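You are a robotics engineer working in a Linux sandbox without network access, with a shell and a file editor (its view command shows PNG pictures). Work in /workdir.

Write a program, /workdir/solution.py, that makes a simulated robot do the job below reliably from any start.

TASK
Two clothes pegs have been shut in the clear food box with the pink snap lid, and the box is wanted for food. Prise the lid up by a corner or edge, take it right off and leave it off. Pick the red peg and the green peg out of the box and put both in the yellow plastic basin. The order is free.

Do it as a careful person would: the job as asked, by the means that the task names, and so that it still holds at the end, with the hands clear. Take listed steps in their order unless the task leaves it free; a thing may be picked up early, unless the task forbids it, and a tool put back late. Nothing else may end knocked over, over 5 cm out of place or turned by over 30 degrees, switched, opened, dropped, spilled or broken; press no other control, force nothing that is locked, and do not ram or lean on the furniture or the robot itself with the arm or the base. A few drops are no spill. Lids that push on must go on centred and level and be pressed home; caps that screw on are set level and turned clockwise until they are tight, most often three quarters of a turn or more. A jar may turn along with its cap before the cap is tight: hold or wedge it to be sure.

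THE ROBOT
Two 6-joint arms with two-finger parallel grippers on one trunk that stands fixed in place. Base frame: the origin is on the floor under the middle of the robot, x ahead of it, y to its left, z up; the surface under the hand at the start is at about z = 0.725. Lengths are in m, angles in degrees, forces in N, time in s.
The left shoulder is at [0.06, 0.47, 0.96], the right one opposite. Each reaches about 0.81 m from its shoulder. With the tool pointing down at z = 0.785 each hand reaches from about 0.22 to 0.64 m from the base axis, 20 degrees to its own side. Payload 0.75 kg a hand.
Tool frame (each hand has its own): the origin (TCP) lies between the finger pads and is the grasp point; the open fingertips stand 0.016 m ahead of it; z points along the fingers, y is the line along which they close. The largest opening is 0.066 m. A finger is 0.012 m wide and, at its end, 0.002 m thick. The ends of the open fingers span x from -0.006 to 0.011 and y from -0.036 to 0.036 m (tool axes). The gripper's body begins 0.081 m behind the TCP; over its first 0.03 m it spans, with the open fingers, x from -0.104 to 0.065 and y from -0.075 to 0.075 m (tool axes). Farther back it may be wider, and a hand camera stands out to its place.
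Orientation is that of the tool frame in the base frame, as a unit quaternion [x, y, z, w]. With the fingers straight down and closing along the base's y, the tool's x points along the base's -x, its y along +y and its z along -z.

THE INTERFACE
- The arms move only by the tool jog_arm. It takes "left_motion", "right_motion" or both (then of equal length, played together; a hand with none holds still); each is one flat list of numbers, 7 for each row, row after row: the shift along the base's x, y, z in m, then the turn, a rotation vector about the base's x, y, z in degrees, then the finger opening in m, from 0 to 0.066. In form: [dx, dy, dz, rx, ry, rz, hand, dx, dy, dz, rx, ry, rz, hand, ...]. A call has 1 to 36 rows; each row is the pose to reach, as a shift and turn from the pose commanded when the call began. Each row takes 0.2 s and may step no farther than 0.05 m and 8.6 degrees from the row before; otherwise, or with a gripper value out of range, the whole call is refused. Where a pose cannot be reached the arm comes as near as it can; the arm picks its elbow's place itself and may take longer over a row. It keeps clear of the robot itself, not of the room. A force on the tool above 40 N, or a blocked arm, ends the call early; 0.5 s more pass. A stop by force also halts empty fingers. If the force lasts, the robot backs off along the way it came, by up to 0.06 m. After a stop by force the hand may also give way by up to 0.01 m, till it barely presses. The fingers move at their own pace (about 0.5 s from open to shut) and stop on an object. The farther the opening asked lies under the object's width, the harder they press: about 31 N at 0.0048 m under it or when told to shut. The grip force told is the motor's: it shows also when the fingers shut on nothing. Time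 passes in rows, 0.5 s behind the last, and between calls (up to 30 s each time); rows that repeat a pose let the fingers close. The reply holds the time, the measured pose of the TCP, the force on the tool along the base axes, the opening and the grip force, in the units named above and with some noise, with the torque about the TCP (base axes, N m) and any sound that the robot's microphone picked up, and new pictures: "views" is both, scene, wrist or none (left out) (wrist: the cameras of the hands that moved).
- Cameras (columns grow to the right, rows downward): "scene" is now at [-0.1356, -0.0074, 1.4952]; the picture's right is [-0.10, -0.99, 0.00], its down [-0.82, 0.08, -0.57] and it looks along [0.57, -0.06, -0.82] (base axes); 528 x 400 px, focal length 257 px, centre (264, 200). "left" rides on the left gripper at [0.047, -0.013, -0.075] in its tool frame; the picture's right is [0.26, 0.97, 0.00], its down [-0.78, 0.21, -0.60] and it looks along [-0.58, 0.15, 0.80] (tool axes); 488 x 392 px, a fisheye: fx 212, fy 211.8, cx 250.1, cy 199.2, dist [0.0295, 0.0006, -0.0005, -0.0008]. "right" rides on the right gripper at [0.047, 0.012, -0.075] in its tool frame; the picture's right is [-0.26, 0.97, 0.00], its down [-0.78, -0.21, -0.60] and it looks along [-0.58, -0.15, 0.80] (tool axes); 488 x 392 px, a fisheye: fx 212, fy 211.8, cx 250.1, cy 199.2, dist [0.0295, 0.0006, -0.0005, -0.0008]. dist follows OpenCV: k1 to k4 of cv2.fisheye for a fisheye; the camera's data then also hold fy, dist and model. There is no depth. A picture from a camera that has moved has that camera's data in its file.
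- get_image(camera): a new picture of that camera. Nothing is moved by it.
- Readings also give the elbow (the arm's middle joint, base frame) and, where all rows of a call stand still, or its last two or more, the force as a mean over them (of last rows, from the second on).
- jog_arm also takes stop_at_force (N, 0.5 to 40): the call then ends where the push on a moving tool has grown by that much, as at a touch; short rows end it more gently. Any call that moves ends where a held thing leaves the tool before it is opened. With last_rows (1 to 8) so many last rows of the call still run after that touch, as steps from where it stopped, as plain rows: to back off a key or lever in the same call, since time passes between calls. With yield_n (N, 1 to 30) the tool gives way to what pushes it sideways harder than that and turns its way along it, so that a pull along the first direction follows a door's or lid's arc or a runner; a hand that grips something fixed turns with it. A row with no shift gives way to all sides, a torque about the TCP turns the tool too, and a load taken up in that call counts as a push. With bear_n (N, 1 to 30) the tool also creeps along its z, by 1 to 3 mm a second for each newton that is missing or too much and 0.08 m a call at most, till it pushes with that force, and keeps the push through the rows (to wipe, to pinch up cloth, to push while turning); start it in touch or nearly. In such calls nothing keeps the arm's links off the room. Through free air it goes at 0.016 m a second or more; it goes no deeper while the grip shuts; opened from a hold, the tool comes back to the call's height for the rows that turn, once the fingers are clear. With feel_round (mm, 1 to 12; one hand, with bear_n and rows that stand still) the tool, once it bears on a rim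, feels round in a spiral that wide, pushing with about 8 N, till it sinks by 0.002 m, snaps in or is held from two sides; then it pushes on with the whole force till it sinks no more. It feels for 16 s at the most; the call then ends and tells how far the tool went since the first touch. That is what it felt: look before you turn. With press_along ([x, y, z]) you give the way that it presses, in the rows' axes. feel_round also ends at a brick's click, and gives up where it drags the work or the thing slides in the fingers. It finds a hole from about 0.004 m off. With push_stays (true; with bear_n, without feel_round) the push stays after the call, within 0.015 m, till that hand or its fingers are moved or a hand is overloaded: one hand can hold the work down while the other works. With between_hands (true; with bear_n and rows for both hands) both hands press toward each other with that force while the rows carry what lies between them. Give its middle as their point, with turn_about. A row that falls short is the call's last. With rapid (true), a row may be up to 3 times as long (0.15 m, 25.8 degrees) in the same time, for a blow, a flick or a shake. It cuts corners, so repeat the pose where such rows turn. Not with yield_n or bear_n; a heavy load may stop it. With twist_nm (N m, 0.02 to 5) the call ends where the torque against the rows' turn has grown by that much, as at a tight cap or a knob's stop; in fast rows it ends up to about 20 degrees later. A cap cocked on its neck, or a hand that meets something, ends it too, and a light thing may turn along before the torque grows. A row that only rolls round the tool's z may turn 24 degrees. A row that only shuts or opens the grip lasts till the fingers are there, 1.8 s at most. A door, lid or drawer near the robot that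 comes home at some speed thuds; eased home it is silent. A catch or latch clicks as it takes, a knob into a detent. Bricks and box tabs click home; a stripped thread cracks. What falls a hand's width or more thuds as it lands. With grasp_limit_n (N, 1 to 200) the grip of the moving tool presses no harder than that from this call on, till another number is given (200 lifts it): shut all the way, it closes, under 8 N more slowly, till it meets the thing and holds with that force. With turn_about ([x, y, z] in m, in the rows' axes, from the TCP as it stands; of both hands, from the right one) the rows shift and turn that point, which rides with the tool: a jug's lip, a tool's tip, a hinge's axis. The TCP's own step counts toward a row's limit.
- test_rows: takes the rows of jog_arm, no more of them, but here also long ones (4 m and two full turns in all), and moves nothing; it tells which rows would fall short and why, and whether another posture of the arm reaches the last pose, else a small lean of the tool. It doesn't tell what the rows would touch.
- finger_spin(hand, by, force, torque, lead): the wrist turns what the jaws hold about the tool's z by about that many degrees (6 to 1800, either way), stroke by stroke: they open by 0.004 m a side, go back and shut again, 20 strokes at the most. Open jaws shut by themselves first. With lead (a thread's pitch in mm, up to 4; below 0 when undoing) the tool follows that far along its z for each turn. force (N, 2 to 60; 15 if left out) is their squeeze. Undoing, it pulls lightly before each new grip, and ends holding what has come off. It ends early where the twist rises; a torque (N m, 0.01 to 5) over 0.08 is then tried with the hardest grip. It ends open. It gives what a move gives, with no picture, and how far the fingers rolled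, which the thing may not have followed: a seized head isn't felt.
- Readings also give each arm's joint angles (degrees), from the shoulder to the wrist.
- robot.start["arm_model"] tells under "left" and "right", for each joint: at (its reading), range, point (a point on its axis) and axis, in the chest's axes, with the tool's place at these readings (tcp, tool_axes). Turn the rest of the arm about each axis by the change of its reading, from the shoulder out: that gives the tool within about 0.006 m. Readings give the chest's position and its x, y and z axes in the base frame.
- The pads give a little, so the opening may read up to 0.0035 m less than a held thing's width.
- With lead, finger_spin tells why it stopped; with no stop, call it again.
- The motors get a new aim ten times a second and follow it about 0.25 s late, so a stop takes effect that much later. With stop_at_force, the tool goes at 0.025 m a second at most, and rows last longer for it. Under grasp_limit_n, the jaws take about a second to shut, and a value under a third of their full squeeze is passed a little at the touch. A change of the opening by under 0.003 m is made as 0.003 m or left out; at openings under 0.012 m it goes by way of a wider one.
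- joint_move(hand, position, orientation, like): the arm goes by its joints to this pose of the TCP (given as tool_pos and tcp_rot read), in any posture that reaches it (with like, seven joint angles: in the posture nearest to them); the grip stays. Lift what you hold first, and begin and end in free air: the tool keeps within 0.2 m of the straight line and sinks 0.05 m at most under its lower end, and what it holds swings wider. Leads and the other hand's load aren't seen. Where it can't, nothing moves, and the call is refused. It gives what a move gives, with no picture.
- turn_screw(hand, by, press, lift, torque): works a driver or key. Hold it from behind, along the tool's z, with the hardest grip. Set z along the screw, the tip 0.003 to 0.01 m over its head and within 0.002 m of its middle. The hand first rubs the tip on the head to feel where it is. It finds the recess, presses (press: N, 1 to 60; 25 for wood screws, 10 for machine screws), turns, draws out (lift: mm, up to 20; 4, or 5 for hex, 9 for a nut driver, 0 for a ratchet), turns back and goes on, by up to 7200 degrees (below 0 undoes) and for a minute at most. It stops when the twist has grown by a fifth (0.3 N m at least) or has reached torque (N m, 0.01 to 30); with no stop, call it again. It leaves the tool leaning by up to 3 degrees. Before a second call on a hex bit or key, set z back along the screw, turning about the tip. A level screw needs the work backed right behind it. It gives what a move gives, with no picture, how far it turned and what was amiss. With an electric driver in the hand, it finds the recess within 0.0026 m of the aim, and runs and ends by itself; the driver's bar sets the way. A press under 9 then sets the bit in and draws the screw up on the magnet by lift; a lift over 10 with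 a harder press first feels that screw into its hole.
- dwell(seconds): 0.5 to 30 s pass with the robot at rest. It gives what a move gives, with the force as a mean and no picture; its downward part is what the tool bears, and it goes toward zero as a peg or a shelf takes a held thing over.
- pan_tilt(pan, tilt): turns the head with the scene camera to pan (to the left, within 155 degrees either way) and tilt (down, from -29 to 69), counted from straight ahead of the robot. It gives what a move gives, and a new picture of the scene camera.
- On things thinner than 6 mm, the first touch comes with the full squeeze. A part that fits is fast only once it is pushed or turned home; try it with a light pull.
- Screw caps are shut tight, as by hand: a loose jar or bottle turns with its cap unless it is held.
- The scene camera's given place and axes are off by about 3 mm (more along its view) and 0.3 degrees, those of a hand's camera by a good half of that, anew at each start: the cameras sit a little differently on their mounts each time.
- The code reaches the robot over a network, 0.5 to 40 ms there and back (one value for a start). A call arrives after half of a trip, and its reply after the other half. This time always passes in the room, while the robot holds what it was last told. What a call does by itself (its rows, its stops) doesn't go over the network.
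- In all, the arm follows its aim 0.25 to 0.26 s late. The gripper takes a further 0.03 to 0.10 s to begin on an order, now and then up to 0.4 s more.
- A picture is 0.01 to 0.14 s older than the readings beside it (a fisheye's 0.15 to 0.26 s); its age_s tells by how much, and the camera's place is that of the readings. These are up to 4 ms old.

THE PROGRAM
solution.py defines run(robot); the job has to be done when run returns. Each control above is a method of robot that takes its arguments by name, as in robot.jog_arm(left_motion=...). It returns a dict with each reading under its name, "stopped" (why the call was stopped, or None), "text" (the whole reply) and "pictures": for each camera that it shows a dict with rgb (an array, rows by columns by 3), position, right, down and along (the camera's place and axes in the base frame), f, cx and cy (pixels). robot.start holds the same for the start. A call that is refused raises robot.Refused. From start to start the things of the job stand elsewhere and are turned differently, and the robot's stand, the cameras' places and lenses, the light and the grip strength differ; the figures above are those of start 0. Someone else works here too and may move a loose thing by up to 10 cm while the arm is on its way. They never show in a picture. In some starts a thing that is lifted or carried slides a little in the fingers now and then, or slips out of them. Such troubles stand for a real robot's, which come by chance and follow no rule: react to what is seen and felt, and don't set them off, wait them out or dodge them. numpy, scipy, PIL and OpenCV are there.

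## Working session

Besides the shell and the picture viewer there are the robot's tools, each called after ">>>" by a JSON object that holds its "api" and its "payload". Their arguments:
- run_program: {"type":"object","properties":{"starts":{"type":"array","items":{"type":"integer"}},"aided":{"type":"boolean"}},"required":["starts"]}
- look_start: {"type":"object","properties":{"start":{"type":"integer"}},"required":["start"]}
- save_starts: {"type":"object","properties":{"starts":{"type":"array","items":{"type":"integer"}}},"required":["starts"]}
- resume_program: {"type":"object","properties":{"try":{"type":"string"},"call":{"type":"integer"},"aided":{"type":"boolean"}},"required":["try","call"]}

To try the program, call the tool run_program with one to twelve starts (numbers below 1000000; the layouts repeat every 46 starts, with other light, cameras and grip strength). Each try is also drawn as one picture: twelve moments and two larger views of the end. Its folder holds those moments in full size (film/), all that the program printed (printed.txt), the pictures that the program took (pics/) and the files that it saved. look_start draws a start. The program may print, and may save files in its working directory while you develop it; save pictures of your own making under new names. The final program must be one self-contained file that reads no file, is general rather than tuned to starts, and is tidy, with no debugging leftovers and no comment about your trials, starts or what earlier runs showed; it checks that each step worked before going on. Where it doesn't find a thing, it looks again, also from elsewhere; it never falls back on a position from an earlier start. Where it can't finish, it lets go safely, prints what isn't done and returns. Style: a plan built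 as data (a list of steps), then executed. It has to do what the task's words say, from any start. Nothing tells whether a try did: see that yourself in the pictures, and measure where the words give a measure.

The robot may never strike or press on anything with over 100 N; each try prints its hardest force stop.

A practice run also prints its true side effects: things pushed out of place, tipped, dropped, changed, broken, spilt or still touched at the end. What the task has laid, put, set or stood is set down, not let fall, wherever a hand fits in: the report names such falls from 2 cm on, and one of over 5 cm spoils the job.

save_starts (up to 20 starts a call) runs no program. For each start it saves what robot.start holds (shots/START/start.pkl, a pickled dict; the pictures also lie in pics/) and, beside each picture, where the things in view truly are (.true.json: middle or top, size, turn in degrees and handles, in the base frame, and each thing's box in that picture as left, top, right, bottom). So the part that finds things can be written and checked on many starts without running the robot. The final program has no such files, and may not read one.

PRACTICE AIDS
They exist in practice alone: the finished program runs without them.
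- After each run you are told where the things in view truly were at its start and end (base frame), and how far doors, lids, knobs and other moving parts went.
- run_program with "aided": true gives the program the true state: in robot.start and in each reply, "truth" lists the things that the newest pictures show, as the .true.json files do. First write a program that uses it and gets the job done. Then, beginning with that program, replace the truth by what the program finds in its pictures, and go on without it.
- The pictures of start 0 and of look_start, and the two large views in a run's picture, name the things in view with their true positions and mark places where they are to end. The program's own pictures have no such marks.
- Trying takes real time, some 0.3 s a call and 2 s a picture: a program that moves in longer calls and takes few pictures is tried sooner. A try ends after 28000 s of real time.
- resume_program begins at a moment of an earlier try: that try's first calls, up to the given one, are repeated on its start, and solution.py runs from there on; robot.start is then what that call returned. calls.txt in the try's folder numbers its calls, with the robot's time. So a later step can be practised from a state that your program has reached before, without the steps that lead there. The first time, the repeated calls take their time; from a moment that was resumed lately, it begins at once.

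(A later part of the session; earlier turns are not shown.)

```bash
cd /workdir; wc -l dev/main.py; sed -n 1,420p dev/main.py
```

```text
1165 dev/main.py
"""Prise the lid off the food box and put the two clothes pegs in the basin.

The head camera tells roughly where things are.  Each contact is then aimed
with the camera of the hand that makes it, by fitting the outline of a model
of the thing, so that the errors of that arm's readings cancel out.
Lengths are in metres, angles in degrees, forces in newtons.
"""

from collections import namedtuple

import cv2
import numpy as np
from scipy.ndimage import distance_transform_edt, map_coordinates
from scipy.optimize import least_squares
from scipy.spatial.transform import Rotation


class Setback(Exception):
    """A step did not work out; it may be tried again."""


# ------------------------------------------------------------------ geometry

UP = np.array([0.0, 0.0, 1.0])
LEVEL = np.eye(3)
STILL = np.zeros(6)  # a move is a shift followed by a rotation vector


def unit(vector):
    return np.asarray(vector, float) / np.linalg.norm(vector)


def turn(rotvec):
    return Rotation.from_rotvec(np.radians(rotvec)).as_matrix()


def rotvec_of(rotation):
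    return np.degrees(Rotation.from_matrix(rotation).as_rotvec())


def bearing(vector):
    return np.degrees(np.arctan2(vector[1], vector[0]))


def elevation(vector):
    return np.degrees(np.arctan2(vector[2], np.hypot(vector[0], vector[1])))


def apart(a, b):
    """Distance on the table plane."""
    return np.hypot(a[0] - b[0], a[1] - b[1])


def frame(z, near_x):
    z = unit(z)
    x = unit(near_x - z * (near_x @ z))
    return np.c_[x, np.cross(z, x), z]


def aim(heading, pitch, roll=0):
    """Tool orientation with the fingers `pitch` below the horizon; at roll 0 the camera is under them."""
    return turn(heading * UP) @ turn([0, 90 + pitch, 0]) @ turn(roll * UP)


class Pose(namedtuple("Pose", "position rotation")):
    def at(self, points):
        """Points of this frame in the base frame."""
        return self.position + np.asarray(points) @ self.rotation.T

    def local(self, points):
        return (np.asarray(points) - self.position) @ self.rotation

    def carry(self, pose):
        """A pose of this frame in the base frame."""
        return Pose(self.at(pose.position), self.rotation @ pose.rotation)

    def inverse(self):
        return Pose(self.local(np.zeros(3)), self.rotation.T)

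    def moved(self, move):
        return Pose(self.position + move[:3], turn(move[3:]) @ self.rotation)

    def move_to(self, other):
        return np.r_[other.position - self.position, rotvec_of(other.rotation @ self.rotation.T)]

    @property
    def heading(self):
        return bearing(self.rotation[:, 0])

    def levelled(self):
        return Pose(self.position, turn(self.heading * UP))


# -------------------------------------------------------------------- things

TABLE_Z = 0.725
BOX_FLOOR_Z = TABLE_Z + 0.039
LID_Z = TABLE_Z + 0.091
BASIN_DEPTH = 0.047
BASIN_RIM_Z = TABLE_Z + 0.051
PEG_HEIGHT = 0.010


def ring(half_x, half_y, z, power=2):
    """A superellipse: a circle, or with a higher power a rounded rectangle."""
    angles = np.linspace(0, 2 * np.pi, 48, endpoint=False)
    c, s = np.cos(angles), np.sin(angles)
    radius = (np.abs(c) ** power + np.abs(s) ** power) ** (-1 / power)
    return np.c_[half_x * radius * c, half_y * radius * s, np.full(len(c), z)]


def prism(corners, height):
    return np.array([(x, y, z) for x, y in corners for z in (-height / 2, height / 2)])


# A shape is a union of convex bodies.  `tint` picks its pixels from log(R/G) and log(B/G),
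# `contrast` weighs R, G and B so that it stands out, and `headings` are the ways its
# x axis may lie against the long axis of its silhouette.
Shape = namedtuple("Shape", "name bodies tint contrast headings")

LID = Shape(
    "lid",
    [np.vstack([ring(0.0568, 0.0789, -0.0047, 5), ring(0.0573, 0.0794, 0.0034, 5),
                ring(0.0566, 0.0787, 0.0046, 5)])],
    lambda red, blue: (red > 0.1) & (red + blue > 0.25) & (blue > 0.17 * red),
    (1, -2, 1), (-90,))
BASIN = Shape(
    "basin",
    [np.vstack([ring(0.07, 0.07, -0.001), ring(0.07, 0.07, -0.004), ring(0.044, 0.044, -0.05)])],
    lambda red, blue: (blue < -0.55) & (red > 0) & (red < 0.08 - 0.28 * blue),
    (0.5, 0.5, -1), (0,))
PEG_BODIES = [  # the nose points along x
    prism([(0.031, 0.0043), (0.031, -0.0043), (-0.002, -0.0066), (-0.002, 0.0066)], PEG_HEIGHT),
    prism([(-0.031, 0.0112), (-0.031, 0.0078), (-0.002, 0), (0.002, 0), (0, 0.0065)], PEG_HEIGHT),
    prism([(-0.031, -0.0112), (-0.031, -0.0078), (-0.002, 0), (0.002, 0), (0, -0.0065)], PEG_HEIGHT)]
PEGS = {
    "red": Shape("red peg", PEG_BODIES,
                 lambda red, blue: (red > 0.36) & (blue < 0.15 * red) & (blue > -0.45 * red),
                 (1, -1.3, 0.3), (0, 180)),
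    "green": Shape("green peg", PEG_BODIES,
                   lambda red, blue: (red < -0.18) & (blue < 0.4 * red),
                   (-1, 1, 0), (0, 180))}


# -------------------------------------------------------------------- vision

# Corners of one finger in the tool frame, with its pad at y = 0.
FINGER = np.array([
    (0.0085, 0, 0.016), (-0.001, 0, 0.016), (0.0085, 0.002, 0.016), (0.022, 0, -0.04),
    (-0.015, 0, -0.06), (0.028, 0, -0.058), (0.022, 0.018, -0.035), (-0.015, 0.018, -0.035),
    (0.028, 0.03, -0.058), (0.028, 0.03, -0.045)])


def disc(radius):
    return cv2.getStructuringElement(cv2.MORPH_ELLIPSE, (2 * radius + 1, 2 * radius + 1))


def grown(mask, radius=1):
    return cv2.dilate(mask.astype(np.uint8), disc(radius)) > 0


def white_balance(rgb):
    """Channel gains that make the bright surfaces of a picture grey."""
    pixels = rgb.reshape(-1, 3).astype(float) + 1
    bright = pixels[pixels[:, 1] >= np.percentile(pixels[:, 1], 70)]
    return np.median(bright[:, 1:2] / bright, axis=0)


class Picture:
    def __init__(self, data, gains):
        self.origin = np.array(data["position"])
        self.axes = np.c_[data["right"], data["down"], data["along"]]
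        self.focal = np.array([data["f"], data.get("fy", data["f"])])
        self.centre = np.array([data["cx"], data["cy"]]) - 0.5
        self.fisheye = [*data["dist"][::-1], 1] if data.get("model") == "fisheye" else None
        self.rgb = (data["rgb"] * gains).astype(np.float32)
        smooth = cv2.GaussianBlur(self.rgb, (0, 0), 0.8) + 5
        self.red, self.blue = (np.log(smooth[..., k] / smooth[..., 1]) for k in (0, 2))
        self.brightness = smooth.max(axis=2)
        rows, columns = np.indices(self.red.shape)
        self.hidden = np.ones(self.red.shape, bool)
        self.hidden[4:-4, 4:-4] = False
        if self.fisheye:
            self.hidden |= np.hypot(columns - self.centre[0], rows - self.centre[1]) > 238

    def project(self, points):
        local = (np.atleast_2d(points) - self.origin) @ self.axes
        off_axis = np.hypot(local[:, 0], local[:, 1]) + 1e-12
        angle = np.arctan2(off_axis, local[:, 2])
        radius = angle * np.polyval(self.fisheye, angle ** 2) if self.fisheye else np.tan(angle)
        return self.centre + self.focal * local[:, :2] * (radius / off_axis)[:, None]

    def rays(self, pixels):
        flat = (np.atleast_2d(pixels) - self.centre) / self.focal
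        radius = np.hypot(flat[:, 0], flat[:, 1]) + 1e-12
        angle = np.arctan(radius)
        for _ in range(8 if self.fisheye else 0):
            angle = radius / np.polyval(self.fisheye, angle ** 2)
        return np.c_[flat * (np.sin(angle) / radius)[:, None], np.cos(angle)] @ self.axes.T

    def on_level(self, pixels, z):
        """Where the rays of these pixels come down to the height z."""
        rays = self.rays(pixels)
        return self.origin + rays * ((z - self.origin[2]) / np.minimum(rays[:, 2], -0.05))[:, None]

    def silhouette(self, bodies):
        mask = np.zeros(self.red.shape, np.uint8)
        for points in bodies:
            cv2.fillConvexPoly(mask, cv2.convexHull(self.project(points).round().astype(np.int32)), 1)
        return mask

    def hide(self, bodies):
        blend = np.linspace(0, 1, 6)[:, None, None, None]  # a fisheye bends the edges between corners
        dense = [(body[:, None] * blend + body[None] * (1 - blend)).reshape(-1, 3) for body in bodies]
        self.hidden |= grown(self.silhouette(dense), 5)

    def blobs(self, shape, least=6):
        """Connected patches of the shape's colour, as masks, the largest first."""
        mask = (shape.tint(self.red, self.blue) & (self.brightness > 35)).astype(np.uint8)
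        count, labels = cv2.connectedComponents(cv2.morphologyEx(mask, cv2.MORPH_CLOSE, disc(2)))
        sizes = np.bincount(labels[mask > 0], minlength=count)
        return [labels == k for k in np.argsort(-sizes)[:8] if k and sizes[k] >= least]

    def outline(self, shape, blob):
        """Points on the free edge of a blob, to a fraction of a pixel."""
        contours = cv2.findContours(blob.astype(np.uint8), cv2.RETR_EXTERNAL, cv2.CHAIN_APPROX_NONE)[0]
        contour = max(contours, key=len)[:, 0]
        free = ~self.hidden[contour[:, 1], contour[:, 0]]
        if len(shape.bodies) == 1:  # dents in a convex thing's outline belong to what lies before it
            hull = cv2.convexHull(contour)
            free &= [cv2.pointPolygonTest(hull, point, True) < 2.5 for point in contour.astype(float).tolist()]
        tangent = np.roll(contour, -3, axis=0) - np.roll(contour, 3, axis=0)
        normal = tangent[:, ::-1] * [-1, 1] / (np.linalg.norm(tangent, axis=1, keepdims=True) + 1e-9)
        offsets = np.arange(-3.5, 3.6, 0.25)
        probes = contour[:, None] + normal[:, None] * offsets[None, :, None]
        profile = map_coordinates(self.rgb @ np.float32(shape.contrast), [probes[..., 1], probes[..., 0]],
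                                  order=1, mode="nearest")
        inner, outer = profile[:, :10].mean(axis=1), profile[:, -5:].mean(axis=1)
        share = np.clip((profile - outer[:, None]) / np.maximum(inner - outer, 1)[:, None], 0, 1)
        edge = contour + normal * (offsets[0] + 0.25 * (share.sum(axis=1) - 0.5))[:, None]
        return edge[free & (inner - outer > 15)]


def angle_outside(origin, rays, body):
    """How far each ray passes outside a convex body, in radians (negative inside)."""
    corners = body - origin
    corners /= np.linalg.norm(corners, axis=1, keepdims=True)
    view = frame(corners.mean(axis=0), np.array([0.3, 0.5, 0.8]))
    flat = corners @ view
    hull = corners[cv2.convexHull(np.float32(1000 * flat[:, :2] / flat[:, 2:]), returnPoints=False)[:, 0]]
    normals = np.cross(hull, np.roll(hull, -1, axis=0))
    normals /= np.linalg.norm(normals, axis=1, keepdims=True) + 1e-12
    return (rays @ (normals * -np.sign(normals @ view[:, 2])[:, None]).T).max(axis=1)


def fit_outline(picture, shape, edge, guess, spread):
    """The pose near `guess` (by `spread`: millimetres and degrees) whose outline follows `edge`."""
    rays = picture.rays(edge)

    def posed(change):
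        return Pose(guess.position + change[:3] / 1000, turn(change[3:]) @ guess.rotation)

    def misfit(change, tolerance):
        pose = posed(change)
        gaps = np.min([angle_outside(picture.origin, rays, pose.at(body)) for body in shape.bodies], axis=0)
        gaps = (gaps * picture.focal[0] + 0.3) / tolerance
        return np.r_[0.5 * tolerance * np.sign(gaps) * np.sqrt(np.log1p(gaps ** 2)), change / spread]

    change = np.zeros(6)
    for tolerance in (20, 4, 1):
        change = least_squares(misfit, change, args=(tolerance,), max_nfev=20, ftol=1e-4).x
    return posed(change)


def blob_poses(picture, shape, blob, z):
    """Level poses at the height z that lie along a blob."""
    points = picture.on_level(np.argwhere(blob)[:, ::-1], z)
    middle = points.mean(axis=0)
    long_axis = np.linalg.eigh(np.cov((points - middle)[:, :2].T))[1][:, 1]
    heading = bearing(long_axis) % 180
    return [Pose(middle, turn((heading + offset) * UP)) for offset in shape.headings]


def find(picture, shape, guess, spread, within):
    """The pose of the shape if the picture shows it within that distance of the guess, else None."""
    best, best_match = None, 0.6
    shown = ~picture.hidden
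    expected = picture.silhouette([guess.at(body) for body in shape.bodies]) > 0
    blobs = picture.blobs(shape, least=max(6, (expected & shown).sum() // 12))
    for blob in blobs[:4]:
        edge = picture.outline(shape, blob)
        if len(edge) < 20:
            continue
        guesses = [guess] if (blob & expected).any() else []
        guesses += [pose for pose in blob_poses(picture, shape, blob, guess.position[2])
                    if apart(pose.position, guess.position) < within]
        for start in guesses:
            pose = fit_outline(picture, shape, edge, start, np.array(spread, float))
            model = picture.silhouette([pose.at(body) for body in shape.bodies]) > 0
            seen = blob | (model & np.any(blobs, axis=0))
            either = (model | seen) & shown
            match = (either & grown(model) & grown(seen)).sum() / max(either.sum(), 1)
            if match > best_match and np.linalg.norm(pose.position - guess.position) < within:
                best, best_match = pose, match
            if best_match > 0.9:
                return best
    return best


class TableMap:
    """How far each place within the arms' reach is from anything that is not bare table."""

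    CELL = 0.005

    def __init__(self, picture, beside):
        xs, ys = np.arange(0.15, 0.9, self.CELL), np.arange(-0.7, 1.0, self.CELL)
        self.corner = np.array([xs[0], ys[0]])
        self.points = np.stack(np.broadcast_arrays(xs[:, None], ys[None], TABLE_Z), axis=-1)
        pixels = picture.project(self.points.reshape(-1, 3)).T[::-1]
        look = np.stack([map_coordinates(layer, pixels, order=1, cval=9).reshape(len(xs), len(ys))
                         for layer in (picture.red, picture.blue, np.log(picture.brightness))], axis=-1)
        distance = np.linalg.norm(self.points[..., :2] - beside[:2], axis=-1)
        around = (distance > 0.17) & (distance < 0.26) & (self.points[..., 0] > beside[0] - 0.1)
        odd = look - np.median(look[around], axis=0)
        bare = (np.abs(odd[..., :2]) < [0.07, 0.1]).all(axis=-1) & (odd[..., 2] > -0.3) & (odd[..., 2] < 0.5)
        labels = cv2.connectedComponents(cv2.morphologyEx(bare.astype(np.uint8), cv2.MORPH_OPEN, disc(1)))[1]
        table = bare & (np.bincount(labels[around], minlength=labels.max() + 1) > 30)[labels]
        self.room = distance_transform_edt(np.pad(table, 1))[1:-1, 1:-1] * self.CELL

    def room_at(self, points):
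        cells = (np.atleast_2d(points)[:, :2] - self.corner) / self.CELL
        return map_coordinates(self.room, cells.T, order=1)


# ---------------------------------------------------------------------- arms

TIP = np.array([0.003, 0.0, 0.016])  # midway between the fingertips, in the tool frame
WIDEST = 0.066
LEAST_LEAN = 12  # keeps the backs of the fingers off the box's far wall
CLEAR_Z = LID_Z + 0.13  # at this height a hand in any orientation clears the things of the job


class Chain:
    """Joint model of one arm: turret, shoulder, elbow and a roll-pitch-roll wrist."""

    JOINTS = [0, 1, 3, 4, 5, 6]
    STIFFNESS = np.array([250, 180, 330, 400, 400, 400])  # N m per radian
    # By friction the first three joints trail their commands: so far turning back, so far turning on.
    PLAY = np.array([[-0.15, -2.25, -0.65], [0.15, -0.2, 0.05]])

    def __init__(self, start, side):
        model = start["arm_model"][side]
        chest = Pose(np.array(start["chest position"]), np.array(start["chest axes"]).T)
        self.zero, self.limits = (np.array(model[key])[self.JOINTS] for key in ("at", "range"))
        self.points = chest.at(np.array(model["point"])[self.JOINTS])
        self.axes = [unit(chest.rotation @ model["axis"][k]) for k in self.JOINTS]
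        self.tool = Pose(chest.at(model["tcp"]), turn(rotvec_of(chest.rotation @ np.array(model["tool_axes"]).T)))
        self.shoulder, elbow, wrist = self.points[[1, 2, 4]]
        self.upper, self.fore = elbow - self.shoulder, wrist - elbow
        self.hand_length = np.linalg.norm(self.tool.position - wrist)

    def displacement(self, angles):
        moved = Pose(np.zeros(3), LEVEL)
        for angle, zero, point, axis in zip(angles, self.zero, self.points, self.axes):
            spin = turn((angle - zero) * axis)
            moved = Pose(moved.at(point - spin @ point), moved.rotation @ spin)
        return moved

    def pose(self, angles):
        return self.displacement(angles).carry(self.tool)

    def arm_angles(self, tool):
        """Angles of the first three joints, which bring the wrist to its place."""
        span = tool.at([0, 0, -self.hand_length]) - self.shoulder
        length, upper, fore = (np.linalg.norm(v) for v in (span, self.upper, self.fore))
        lift, dip = (np.degrees(np.arccos(np.clip((a * a + length * length - b * b) / (2 * a * length), -1, 1)))
                     for a, b in ((upper, fore), (fore, upper)))
        return self.zero[:3] + [(bearing(span) - bearing(self.upper + self.fore)) * self.axes[0][2],
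                                elevation(self.upper) - elevation(span) - lift,
                                lift + dip - elevation(self.upper) + elevation(self.fore)]

    def posture(self, tool, bend):
        """Joint angles with the wrist bent down (1) or up (-1), or None near a limit or a singularity."""
        length = np.linalg.norm(tool.at([0, 0, -self.hand_length]) - self.shoulder)
        if not 0.15 < length < np.linalg.norm(self.upper) + np.linalg.norm(self.fore) - 0.02:
            return None
        arm = self.arm_angles(tool)
        straight, carried = self.pose([*arm, 0, 0, 0]).rotation, self.displacement(arm).rotation
        forearm = frame(straight[:, 2], carried @ self.axes[2])
        wrist = forearm.T @ tool.rotation @ straight.T @ forearm
        angles = np.r_[arm, np.degrees([
            np.arctan2(*bend * wrist[:2, 2] * [1, -1]) * np.sign(carried @ self.axes[3] @ forearm[:, 2]),
            np.arccos(np.clip(wrist[2, 2], -1, 1)) * bend,
            np.arctan2(*bend * wrist[2, :2]) * np.sign(self.axes[5] @ self.tool.rotation[:, 2])])]
        margin = np.minimum(angles - self.limits[:, 0], self.limits[:, 1] - angles)
        return angles if (margin > [5, 2, 5, 8, 5, 15]).all() and abs(angles[4]) > 15 else None

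    def swung(self, tool, change):
        """Where a tool pose goes when the first three joints turn by so much."""
        angles = self.arm_angles(tool)
        return self.displacement(angles + change).carry(self.displacement(angles).inverse().carry(tool))

    def lead(self, angles, force):
        """The move by which the command must lead the soft arm to push with its fingertips."""
        now = self.pose(angles)
        levers = np.array([self.pose(angles + nudge).at(TIP) - now.at(TIP) for nudge in 0.01 * np.eye(6)])
        return now.move_to(self.pose(angles + np.degrees(levers @ force / np.radians(0.01) / self.STIFFNESS)))


def tool_pose(point, rotation, tip=TIP):
    return Pose(np.asarray(point) - rotation @ tip, rotation)


def hover(tool, height):
    """A tool pose drawn back along the fingers."""
    return Pose(tool.at([0, 0, -height]), tool.rotation)


class Arm:
    def __init__(self, job, side):
```

```bash
cd /workdir; sed -n 420,800p dev/main.py
```

```text
    def __init__(self, job, side):
        self.job, self.side = job, side
        self.chain = Chain(job.robot.start, side)
        self.opening = WIDEST
        self.play = Chain.PLAY.mean(axis=0)
        self.load = None  # the name of what the fingers hold
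        self.held = None  # the pose of a held peg in the tool frame
        self.sag = 0.012  # how much higher the fingertips read than they are
        self.mirror = np.array([1, np.sign(self.chain.shoulder[1]), 1])
        self.rest = self.chain.shoulder + self.mirror * [0.26, 0.1, 0.03]

    def read(self, name):
        return self.job.reply[f"{self.side}_{name}"]

    @property
    def tool(self):
        return Pose(np.array(self.read("tool_pos")), Rotation.from_quat(self.read("tcp_rot")).as_matrix())

    @property
    def tip(self):
        return self.tool.at(TIP)

    @property
    def outward(self):
        return unit((self.tool.position - self.chain.shoulder) * [1, 1, 0])

    @property
    def angles(self):
        return np.array(self.read("joint angles"))[Chain.JOINTS]

    def can_reach(self, *tools, bend=1):
        return all(self.chain.posture(tool, bend) is not None for tool in tools)

    def command(self, control, aimed, **arguments):
        """Make a call that aims the first three joints at these angles, and note how far they trail."""
        self.job.call(control, **arguments)
        self.play = np.clip(aimed - self.chain.arm_angles(self.tool), *Chain.PLAY)

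    def motion(self, moves):
        return {f"{self.side}_motion": np.ravel([[*move, self.opening] for move in moves]).tolist()}

    def play_rows(self, moves, aimed):
        self.command("jog_arm", aimed, **self.motion(moves))

    def jog(self, move, pace=0.035, hold=0):
        """Shift and turn the command, after taking up the play of the joints that have to reverse."""
        start, end = self.tool, self.tool.moved(move)
        change = self.chain.arm_angles(end) - self.chain.arm_angles(start)
        play = np.select([change < -0.12, change > 0.12], Chain.PLAY, self.play)
        first, last = (start.move_to(self.chain.swung(tool, play - self.play)) for tool in (start, end))
        count = int(min(32, 1 + max(np.linalg.norm(move[:3]) / pace, np.linalg.norm(move[3:]) / 7)))
        self.play_rows([*np.linspace(first, last, count + 1), *[last] * hold], self.chain.arm_angles(end) + play)

    def reach(self, tool, tries=1, near=0.0015, **style):
        """Command what is missing to the pose, again and again: the soft joints stop short of a command."""
        for _ in range(tries):
            self.jog(self.tool.move_to(tool), **style)
            if np.linalg.norm(tool.at(TIP) - self.tip) < near:
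                break

    def slide(self, shift, **style):
        self.reach(Pose(self.tool.position + shift, self.tool.rotation), **style)

    def slacken(self):
        """The move that aims the joints at where they are, so that their friction no longer reads as a force."""
        change, self.play = Chain.PLAY.mean(axis=0) - self.play, Chain.PLAY.mean(axis=0)
        return self.tool.move_to(self.chain.swung(self.tool, change))

    def turret_lack(self, push):
        """The sideways force by which the turret's effort falls short of this push of the fingertips."""
        lever = self.tool.position - self.chain.shoulder
        torque = (np.cross(lever, push + self.read("wrist_force")) + self.read("torque"))[2]
        return np.cross(UP, self.outward) * torque / (lever @ self.outward)

    def sink(self, tool):
        """Lower the hand to a pose and on till it touches down, then take its weight off; tells whether it did."""
        pressed = 0
        for overrun in np.arange(0.005, 0.04, 0.007):
            goal = Pose(tool.position - overrun * UP, tool.rotation)
            self.reach(goal, pace=0.006)
            short = self.tool.position[2] - goal.position[2]
            pressed += max(short, 0)
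            if short > 0.004:
                self.slide(pressed * UP)
                return True
        return False

    def overhead(self, tool, bend):
        """A pose at the clear height over this one, drawn in as far as the arm's length asks."""
        inward = unit((self.chain.shoulder - tool.position) * [1, 1, 0])
        raised = tool.position + max(0, CLEAR_Z - tool.position[2]) * UP
        poses = [Pose(raised + draw * inward, tool.rotation) for draw in np.arange(0, 0.13, 0.02)]
        return next((pose for pose in poses if self.can_reach(pose, bend=bend)), poses[0])

    def travel(self, tool, bend=1):
        """Go to a pose in free air by way of the clear height."""
        if self.tool.position[2] < CLEAR_Z - 0.03:
            self.reach(self.overhead(self.tool, np.sign(self.angles[4])))
        high = self.overhead(tool, bend)
        posture = self.chain.posture(high, bend)
        if posture is None:
            raise Setback(f"the {self.side} arm does not reach there")
        self.command("joint_move", posture[:3], hand=self.side, position=high.position.tolist(),
                     orientation=Rotation.from_matrix(high.rotation).as_quat().tolist(),
                     like=np.insert(posture, 2, 0).tolist())
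        self.reach(tool, tries=2, near=0.008)

    def park(self):
        if apart(self.tool.position, self.rest) > 0.05:
            self.travel(Pose(self.rest, aim(0, 90)))

    def grip(self, opening):
        self.opening = opening
        self.jog(STILL, hold=2)

    def holds(self, least, most):
        return self.opening == 0 and least < self.read("opening") < most

    def upright(self, point, headings, most_lean):
        """An orientation with the fingers down on a point, at the first heading that the wrist can roll to.

        The hand leans toward the shoulder as far as it takes to keep the elbow bent:
        in a stretched arm the joints' friction reads as a large force.
        """
        across = unit(np.cross(point - self.chain.shoulder, UP))
        for heading in headings:
            for lean in range(LEAST_LEAN, most_lean + 1, 3):
                tool = tool_pose(point, turn(lean * across) @ aim(heading, 90))
                posture = self.chain.posture(tool, 1)
                if (posture is not None and posture[2] > 72 - 0.6 * lean and abs(posture[5] - self.angles[5]) < 170
                        and self.can_reach(hover(tool, -0.02), hover(tool, 0.12))):
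                    return tool.rotation
        return None

    def look(self):
        self.jog(STILL)
        picture = self.job.picture("get_image", self.side, camera=self.side)
        finger = FINGER + [0, self.read("opening") / 2, 0]
        picture.hide([self.tool.at(finger * [1, side, 1]) for side in (-1, 1)])
        if self.load in PEGS:
            picture.hide([self.tool.at(self.held.at(np.vstack(PEG_BODIES)))])
        return picture


# ----------------------------------------------------------------------- job

HEAD_VIEWS = [(8, 52), (-20, 48), (30, 48), (0, 64)]  # pan and tilt
HEAD_SPREAD = (30, 30, 4, 3, 3, 15)  # how far off a guess may be, in millimetres and degrees
LOOSE_SPREAD = (50, 50, 40, 10, 10, 30)
HAND_SPREAD = (30, 30, 30, 6, 6, 10)
CLOSE_SPREAD = (8, 8, 8, 2, 2, 4)
BASIN_SPREAD = (30, 30, 20, 2, 2, 1)
PEG_SPREAD = (30, 30, 30, 1.5, 1.5, 30)


class Job:
    """The robot, its last readings and what is known of the things."""

    def __init__(self, robot):
        self.robot, self.reply = robot, robot.start
        self.gains = {name: white_balance(data["rgb"]) for name, data in robot.start["pictures"].items()}
        self.arms = self.left, self.right = Arm(self, "left"), Arm(self, "right")
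        self.box = self.lid = self.basin = self.table = None
        self.lid_state = "shut"  # then "loose", then "lifted"
        self.prise_count = 0
        self.shifted = 0  # how far the box has been pushed toward the left hand
        self.pegs = {}  # where each was last seen or let go
        self.missed = {colour: [] for colour in PEGS}  # places where it has since been sought in vain

    def send(self, control, **arguments):
        """Make a call and listen for the lid."""
        try:
            reply = getattr(self.robot, control)(**arguments)
        except self.robot.Refused as refusal:
            raise Setback(f"{control} was refused: {refusal}") from None
        heard = str(reply.get("heard"))
        if self.lid_state == "shut" and "pop" in heard:
            self.lid_state = "loose"
        elif "snap" in heard and (self.lid_state == "loose" or self.left.load == "lid"):
            self.lid_state = "shut"
        return reply

    def call(self, control, **arguments):
        self.reply = self.send(control, **arguments)
        if self.reply["stopped"]:
            raise Setback(self.reply["stopped"])

    def picture(self, control, name, **arguments):
        return Picture(self.send(control, **arguments)["pictures"][name], self.gains[name])

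    def head_views(self):
        for arm in self.arms:
            arm.park()
        for pan, tilt in HEAD_VIEWS:
            yield self.picture("pan_tilt", "scene", pan=pan, tilt=tilt)

    def jog_both(self, moves):
        left, right = (arm.motion(np.outer([0.35, 0.7, 1, 1, 1], move)) for arm, move in zip(self.arms, moves))
        self.call("jog_arm", **left, **right)


def survey(job):
    """Find the lid, the basin and the bare table with the head camera."""
    middle = np.array([0.5, 0.0, 0.0])
    on_box = job.lid_state != "lifted"
    height, spread = (LID_Z, HEAD_SPREAD) if on_box else (BASIN_RIM_Z, LOOSE_SPREAD)
    lid = basin = None
    for picture in job.head_views():
        basin = basin or find(picture, BASIN, Pose(middle + BASIN_RIM_Z * UP, LEVEL), HEAD_SPREAD, 0.6)
        lid = lid or find(picture, LID, Pose(middle + height * UP, LEVEL), spread, 0.9)
        if basin and lid:
            job.box = lid.levelled() if on_box else job.box
            job.lid, job.basin, job.table = lid, basin, TableMap(picture, job.box.position)
            return
    raise Setback("the lid and the basin are not both in sight")


# ------------------------------------------------------------------- the lid
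# Places are given in the lid's frame, whose y axis runs along the box toward the left hand.
# They are those of the left hand; the right hand takes their mirror image.

# A way to hold the hand, the point of the fingers that is aimed, and the bend of the wrist.
Touch = namedtuple("Touch", "rotation tip bend", defaults=(TIP, 1))


def backing(slant, pitch):
    """The wide open hand with the edge of its lower pad flat against the end wall."""
    fingers = aim(slant - 90, pitch)[:, 2]
    rotation = frame(fingers, np.cross(fingers, [0, 1, 0]))
    return Touch(rotation, np.array([0.004, -WIDEST / 2 * np.sign(rotation[2, 1]), 0.016]))


def prising(slant, pitch):
    """The hand with the corner of its lower pad on the end wall; the fingers' shells would slide there."""
    fingers = aim(slant - 90, pitch)[:, 2]
    rotation = frame(fingers, np.array([0, 1, -0.1])) @ turn(-3 * UP)
    return Touch(rotation, np.array([-0.001, 0, 0.016]), -1)


BACKINGS = [backing(slant, pitch) for pitch in (36, 32, 28, 24) for slant in (10, 0, 20, 30, 40)]
BACK_PATH = [(-0.02, 0.12, 0.07), (0, 0.10, 0.01), (0, 0.086, -0.018), (0, 0.074, -0.018)]
PRISES = [prising(slant, 14) for slant in (34, 26, 42, 18, 50)]
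PRISE_PATH = [(-0.01, 0.14, 0.075), (0, 0.11, 0.048), (0, 0.094, -0.017), (0, 0.0755, -0.017)]
PINCHES = [Touch(aim(-90, 10, roll)) for roll in (90, 270)]
PINCH_PATH = [(0, 0.13, 0.06), (0, 0.10, 0.004), (0, 0.072, 0.004)]
LAY_PATH = [(0.06, 22), (0.04, 30), (0.022, 38), (0.012, 44)]  # height of the fingertips, pitch


class Route(namedtuple("Route", "arm touch path")):
    """The places that a hand passes on its way to the box."""

    def pose(self, lid, stage):
        mirror = self.arm.mirror
        rotation = lid.rotation @ (self.touch.rotation * np.outer(mirror, mirror))
        return tool_pose(lid.at(mirror * self.path[stage]), rotation, mirror * self.touch.tip)

    def begin(self, lid, opening):
        self.arm.opening = opening
        self.arm.travel(self.pose(lid, 0), self.touch.bend)


def route_to(arm, lid, touches, path):
    """The route with the first of the touches that the arm reaches, or None."""
    for touch in touches:
        route = Route(arm, touch, path)
        poses = [route.pose(lid, stage) for stage in range(len(path))]
        if arm.can_reach(arm.overhead(poses[0], touch.bend), *poses, bend=touch.bend):
            return route
    return None


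def need_route(arm, lid, touches, path):
    route = route_to(arm, lid, touches, path)
    if route is None:
        raise Setback(f"the {arm.side} hand does not reach the box")
    return route


def see_lid(arm, expected, spread, within):
    lid = find(arm.look(), LID, expected, spread, within)
    if lid is None:
        raise Setback(f"the {arm.side} hand does not see the lid where it was")
    return lid


def shift_box(job, distance):
    """Push the box along its length, with the two left fingertips apart so that it goes straight."""
    left, end = job.left, -np.sign(distance)
    path = [(0, 0.11 * end, 0.05), (0, 0.10 * end, -0.03), (0, 0.074 * end + distance, -0.03)]
    push = need_route(left, job.lid, [Touch(aim(-90 * end, pitch, roll))
                                      for pitch in (55, 62, 48) for roll in (180, 0)], path)
    push.begin(job.lid, 0.05)
    lid = see_lid(left, job.lid, HAND_SPREAD, 0.05)
    left.reach(push.pose(lid, 1), tries=3, near=0.003, pace=0.015)
    job.shifted += distance
    left.reach(push.pose(lid, 2), tries=2, near=0.003, pace=0.005)
    left.slide(0.015 * end * lid.rotation[:, 1])
    left.reach(hover(left.tool, 0.05))
    survey(job)


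def prise_routes(job, lid):
    """Routes of the prising and the backing hand, for each way round that is in reach and clear of the basin."""
    ways = [(route_to(priser, lid, PRISES, PRISE_PATH), route_to(backer, lid, BACKINGS, BACK_PATH))
            for priser, backer in (job.arms, job.arms[::-1])]
    return [(prise, back) for prise, back in ways if prise and back
            and apart(prise.pose(lid, 2).at([0, 0, -0.1]), job.basin.position) > 0.14]


def bring_in_reach(job):
    """Push the box toward the right hand if that cannot get to it."""
    for _ in range(3):
        distance = next((distance for distance in np.arange(0, 0.2, 0.005)
                         if prise_routes(job, Pose(job.lid.at([0, -distance, 0]), job.lid.rotation))), None)
        if distance is None:
            break
        if distance == 0:
            return
        shift_box(job, -distance - 0.012)
    raise Setback("the box is out of the right hand's reach")


SHARE = 0.6
FORCE = 27
AFTER = []


def clamp_box(job, force):
    """Press the hands toward each other; returns the moves that end the pressure.

    The turrets, which rub least, are led on till they read their part of the force.
    The other joints leave much of theirs to their friction, which keeps the readings under the limit.
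    """
    along = job.box.rotation[:, 1]
    gap = (job.left.tip - job.right.tip) @ along
    job.jog_both([arm.slacken() for arm in job.arms])
    undo, last = np.zeros((2, 6)), 0
    for share in (0.35, 0.7, 1, 1, 1, 1):
        pushes = [-force * arm.mirror[1] * along for arm in job.arms]
        parts = [arm.turret_lack(share * push) for arm, push in zip(job.arms, pushes)]
        if last == 1 and max(np.linalg.norm(part) for part in parts) < 2:
            break
        leads = [arm.chain.lead(arm.angles, part + SHARE * (share - last) * arm.outward * (push @ arm.outward))
                 for arm, push, part in zip(job.arms, pushes, parts)]
        job.jog_both(leads)
        undo, last = undo - leads, share
        if (job.left.tip - job.right.tip) @ along < gap - 0.016:
            job.jog_both(undo)
            raise Setback("the box is not between the hands")
    return undo


def prise_lid(job):
    """Clamp the box endwise between the hands and spread the fingers of one under the lid's edge.

    The lower finger holds the wall down while the upper one lifts the lid.
    """
    if job.lid_state != "shut":
        return
    bring_in_reach(job)
    ways = prise_routes(job, job.lid)
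    prise, back = ways[(job.prise_count // 2 + (job.shifted < -0.03)) % len(ways)]
    prise.begin(job.lid, 0.008)
    back.begin(job.lid, WIDEST)

    lid = see_lid(back.arm, job.lid, HAND_SPREAD, 0.05)
    back.arm.reach(back.pose(lid, 1), tries=2, near=0.005)
    lid = see_lid(back.arm, lid, CLOSE_SPREAD, 0.02)
    for stage in (2, 3):
        back.arm.reach(back.pose(lid, stage), tries=2, near=0.003, pace=0.012)

    lid = see_lid(prise.arm, job.lid, HAND_SPREAD, 0.05)
    prise.arm.reach(prise.pose(lid, 1), tries=3, near=0.002, pace=0.012)
    lid = see_lid(prise.arm, lid, HAND_SPREAD, 0.02)
    lid = Pose(lid.at([0, 0, -0.003 * (job.prise_count % 2)]), lid.rotation)
    job.prise_count += 1
    for stage in (2, 3):
        prise.arm.reach(prise.pose(lid, stage), tries=3, near=0.002, pace=0.012)

    undo = clamp_box(job, FORCE)
    for opening in (0.022, 0.032, 0.044):
```

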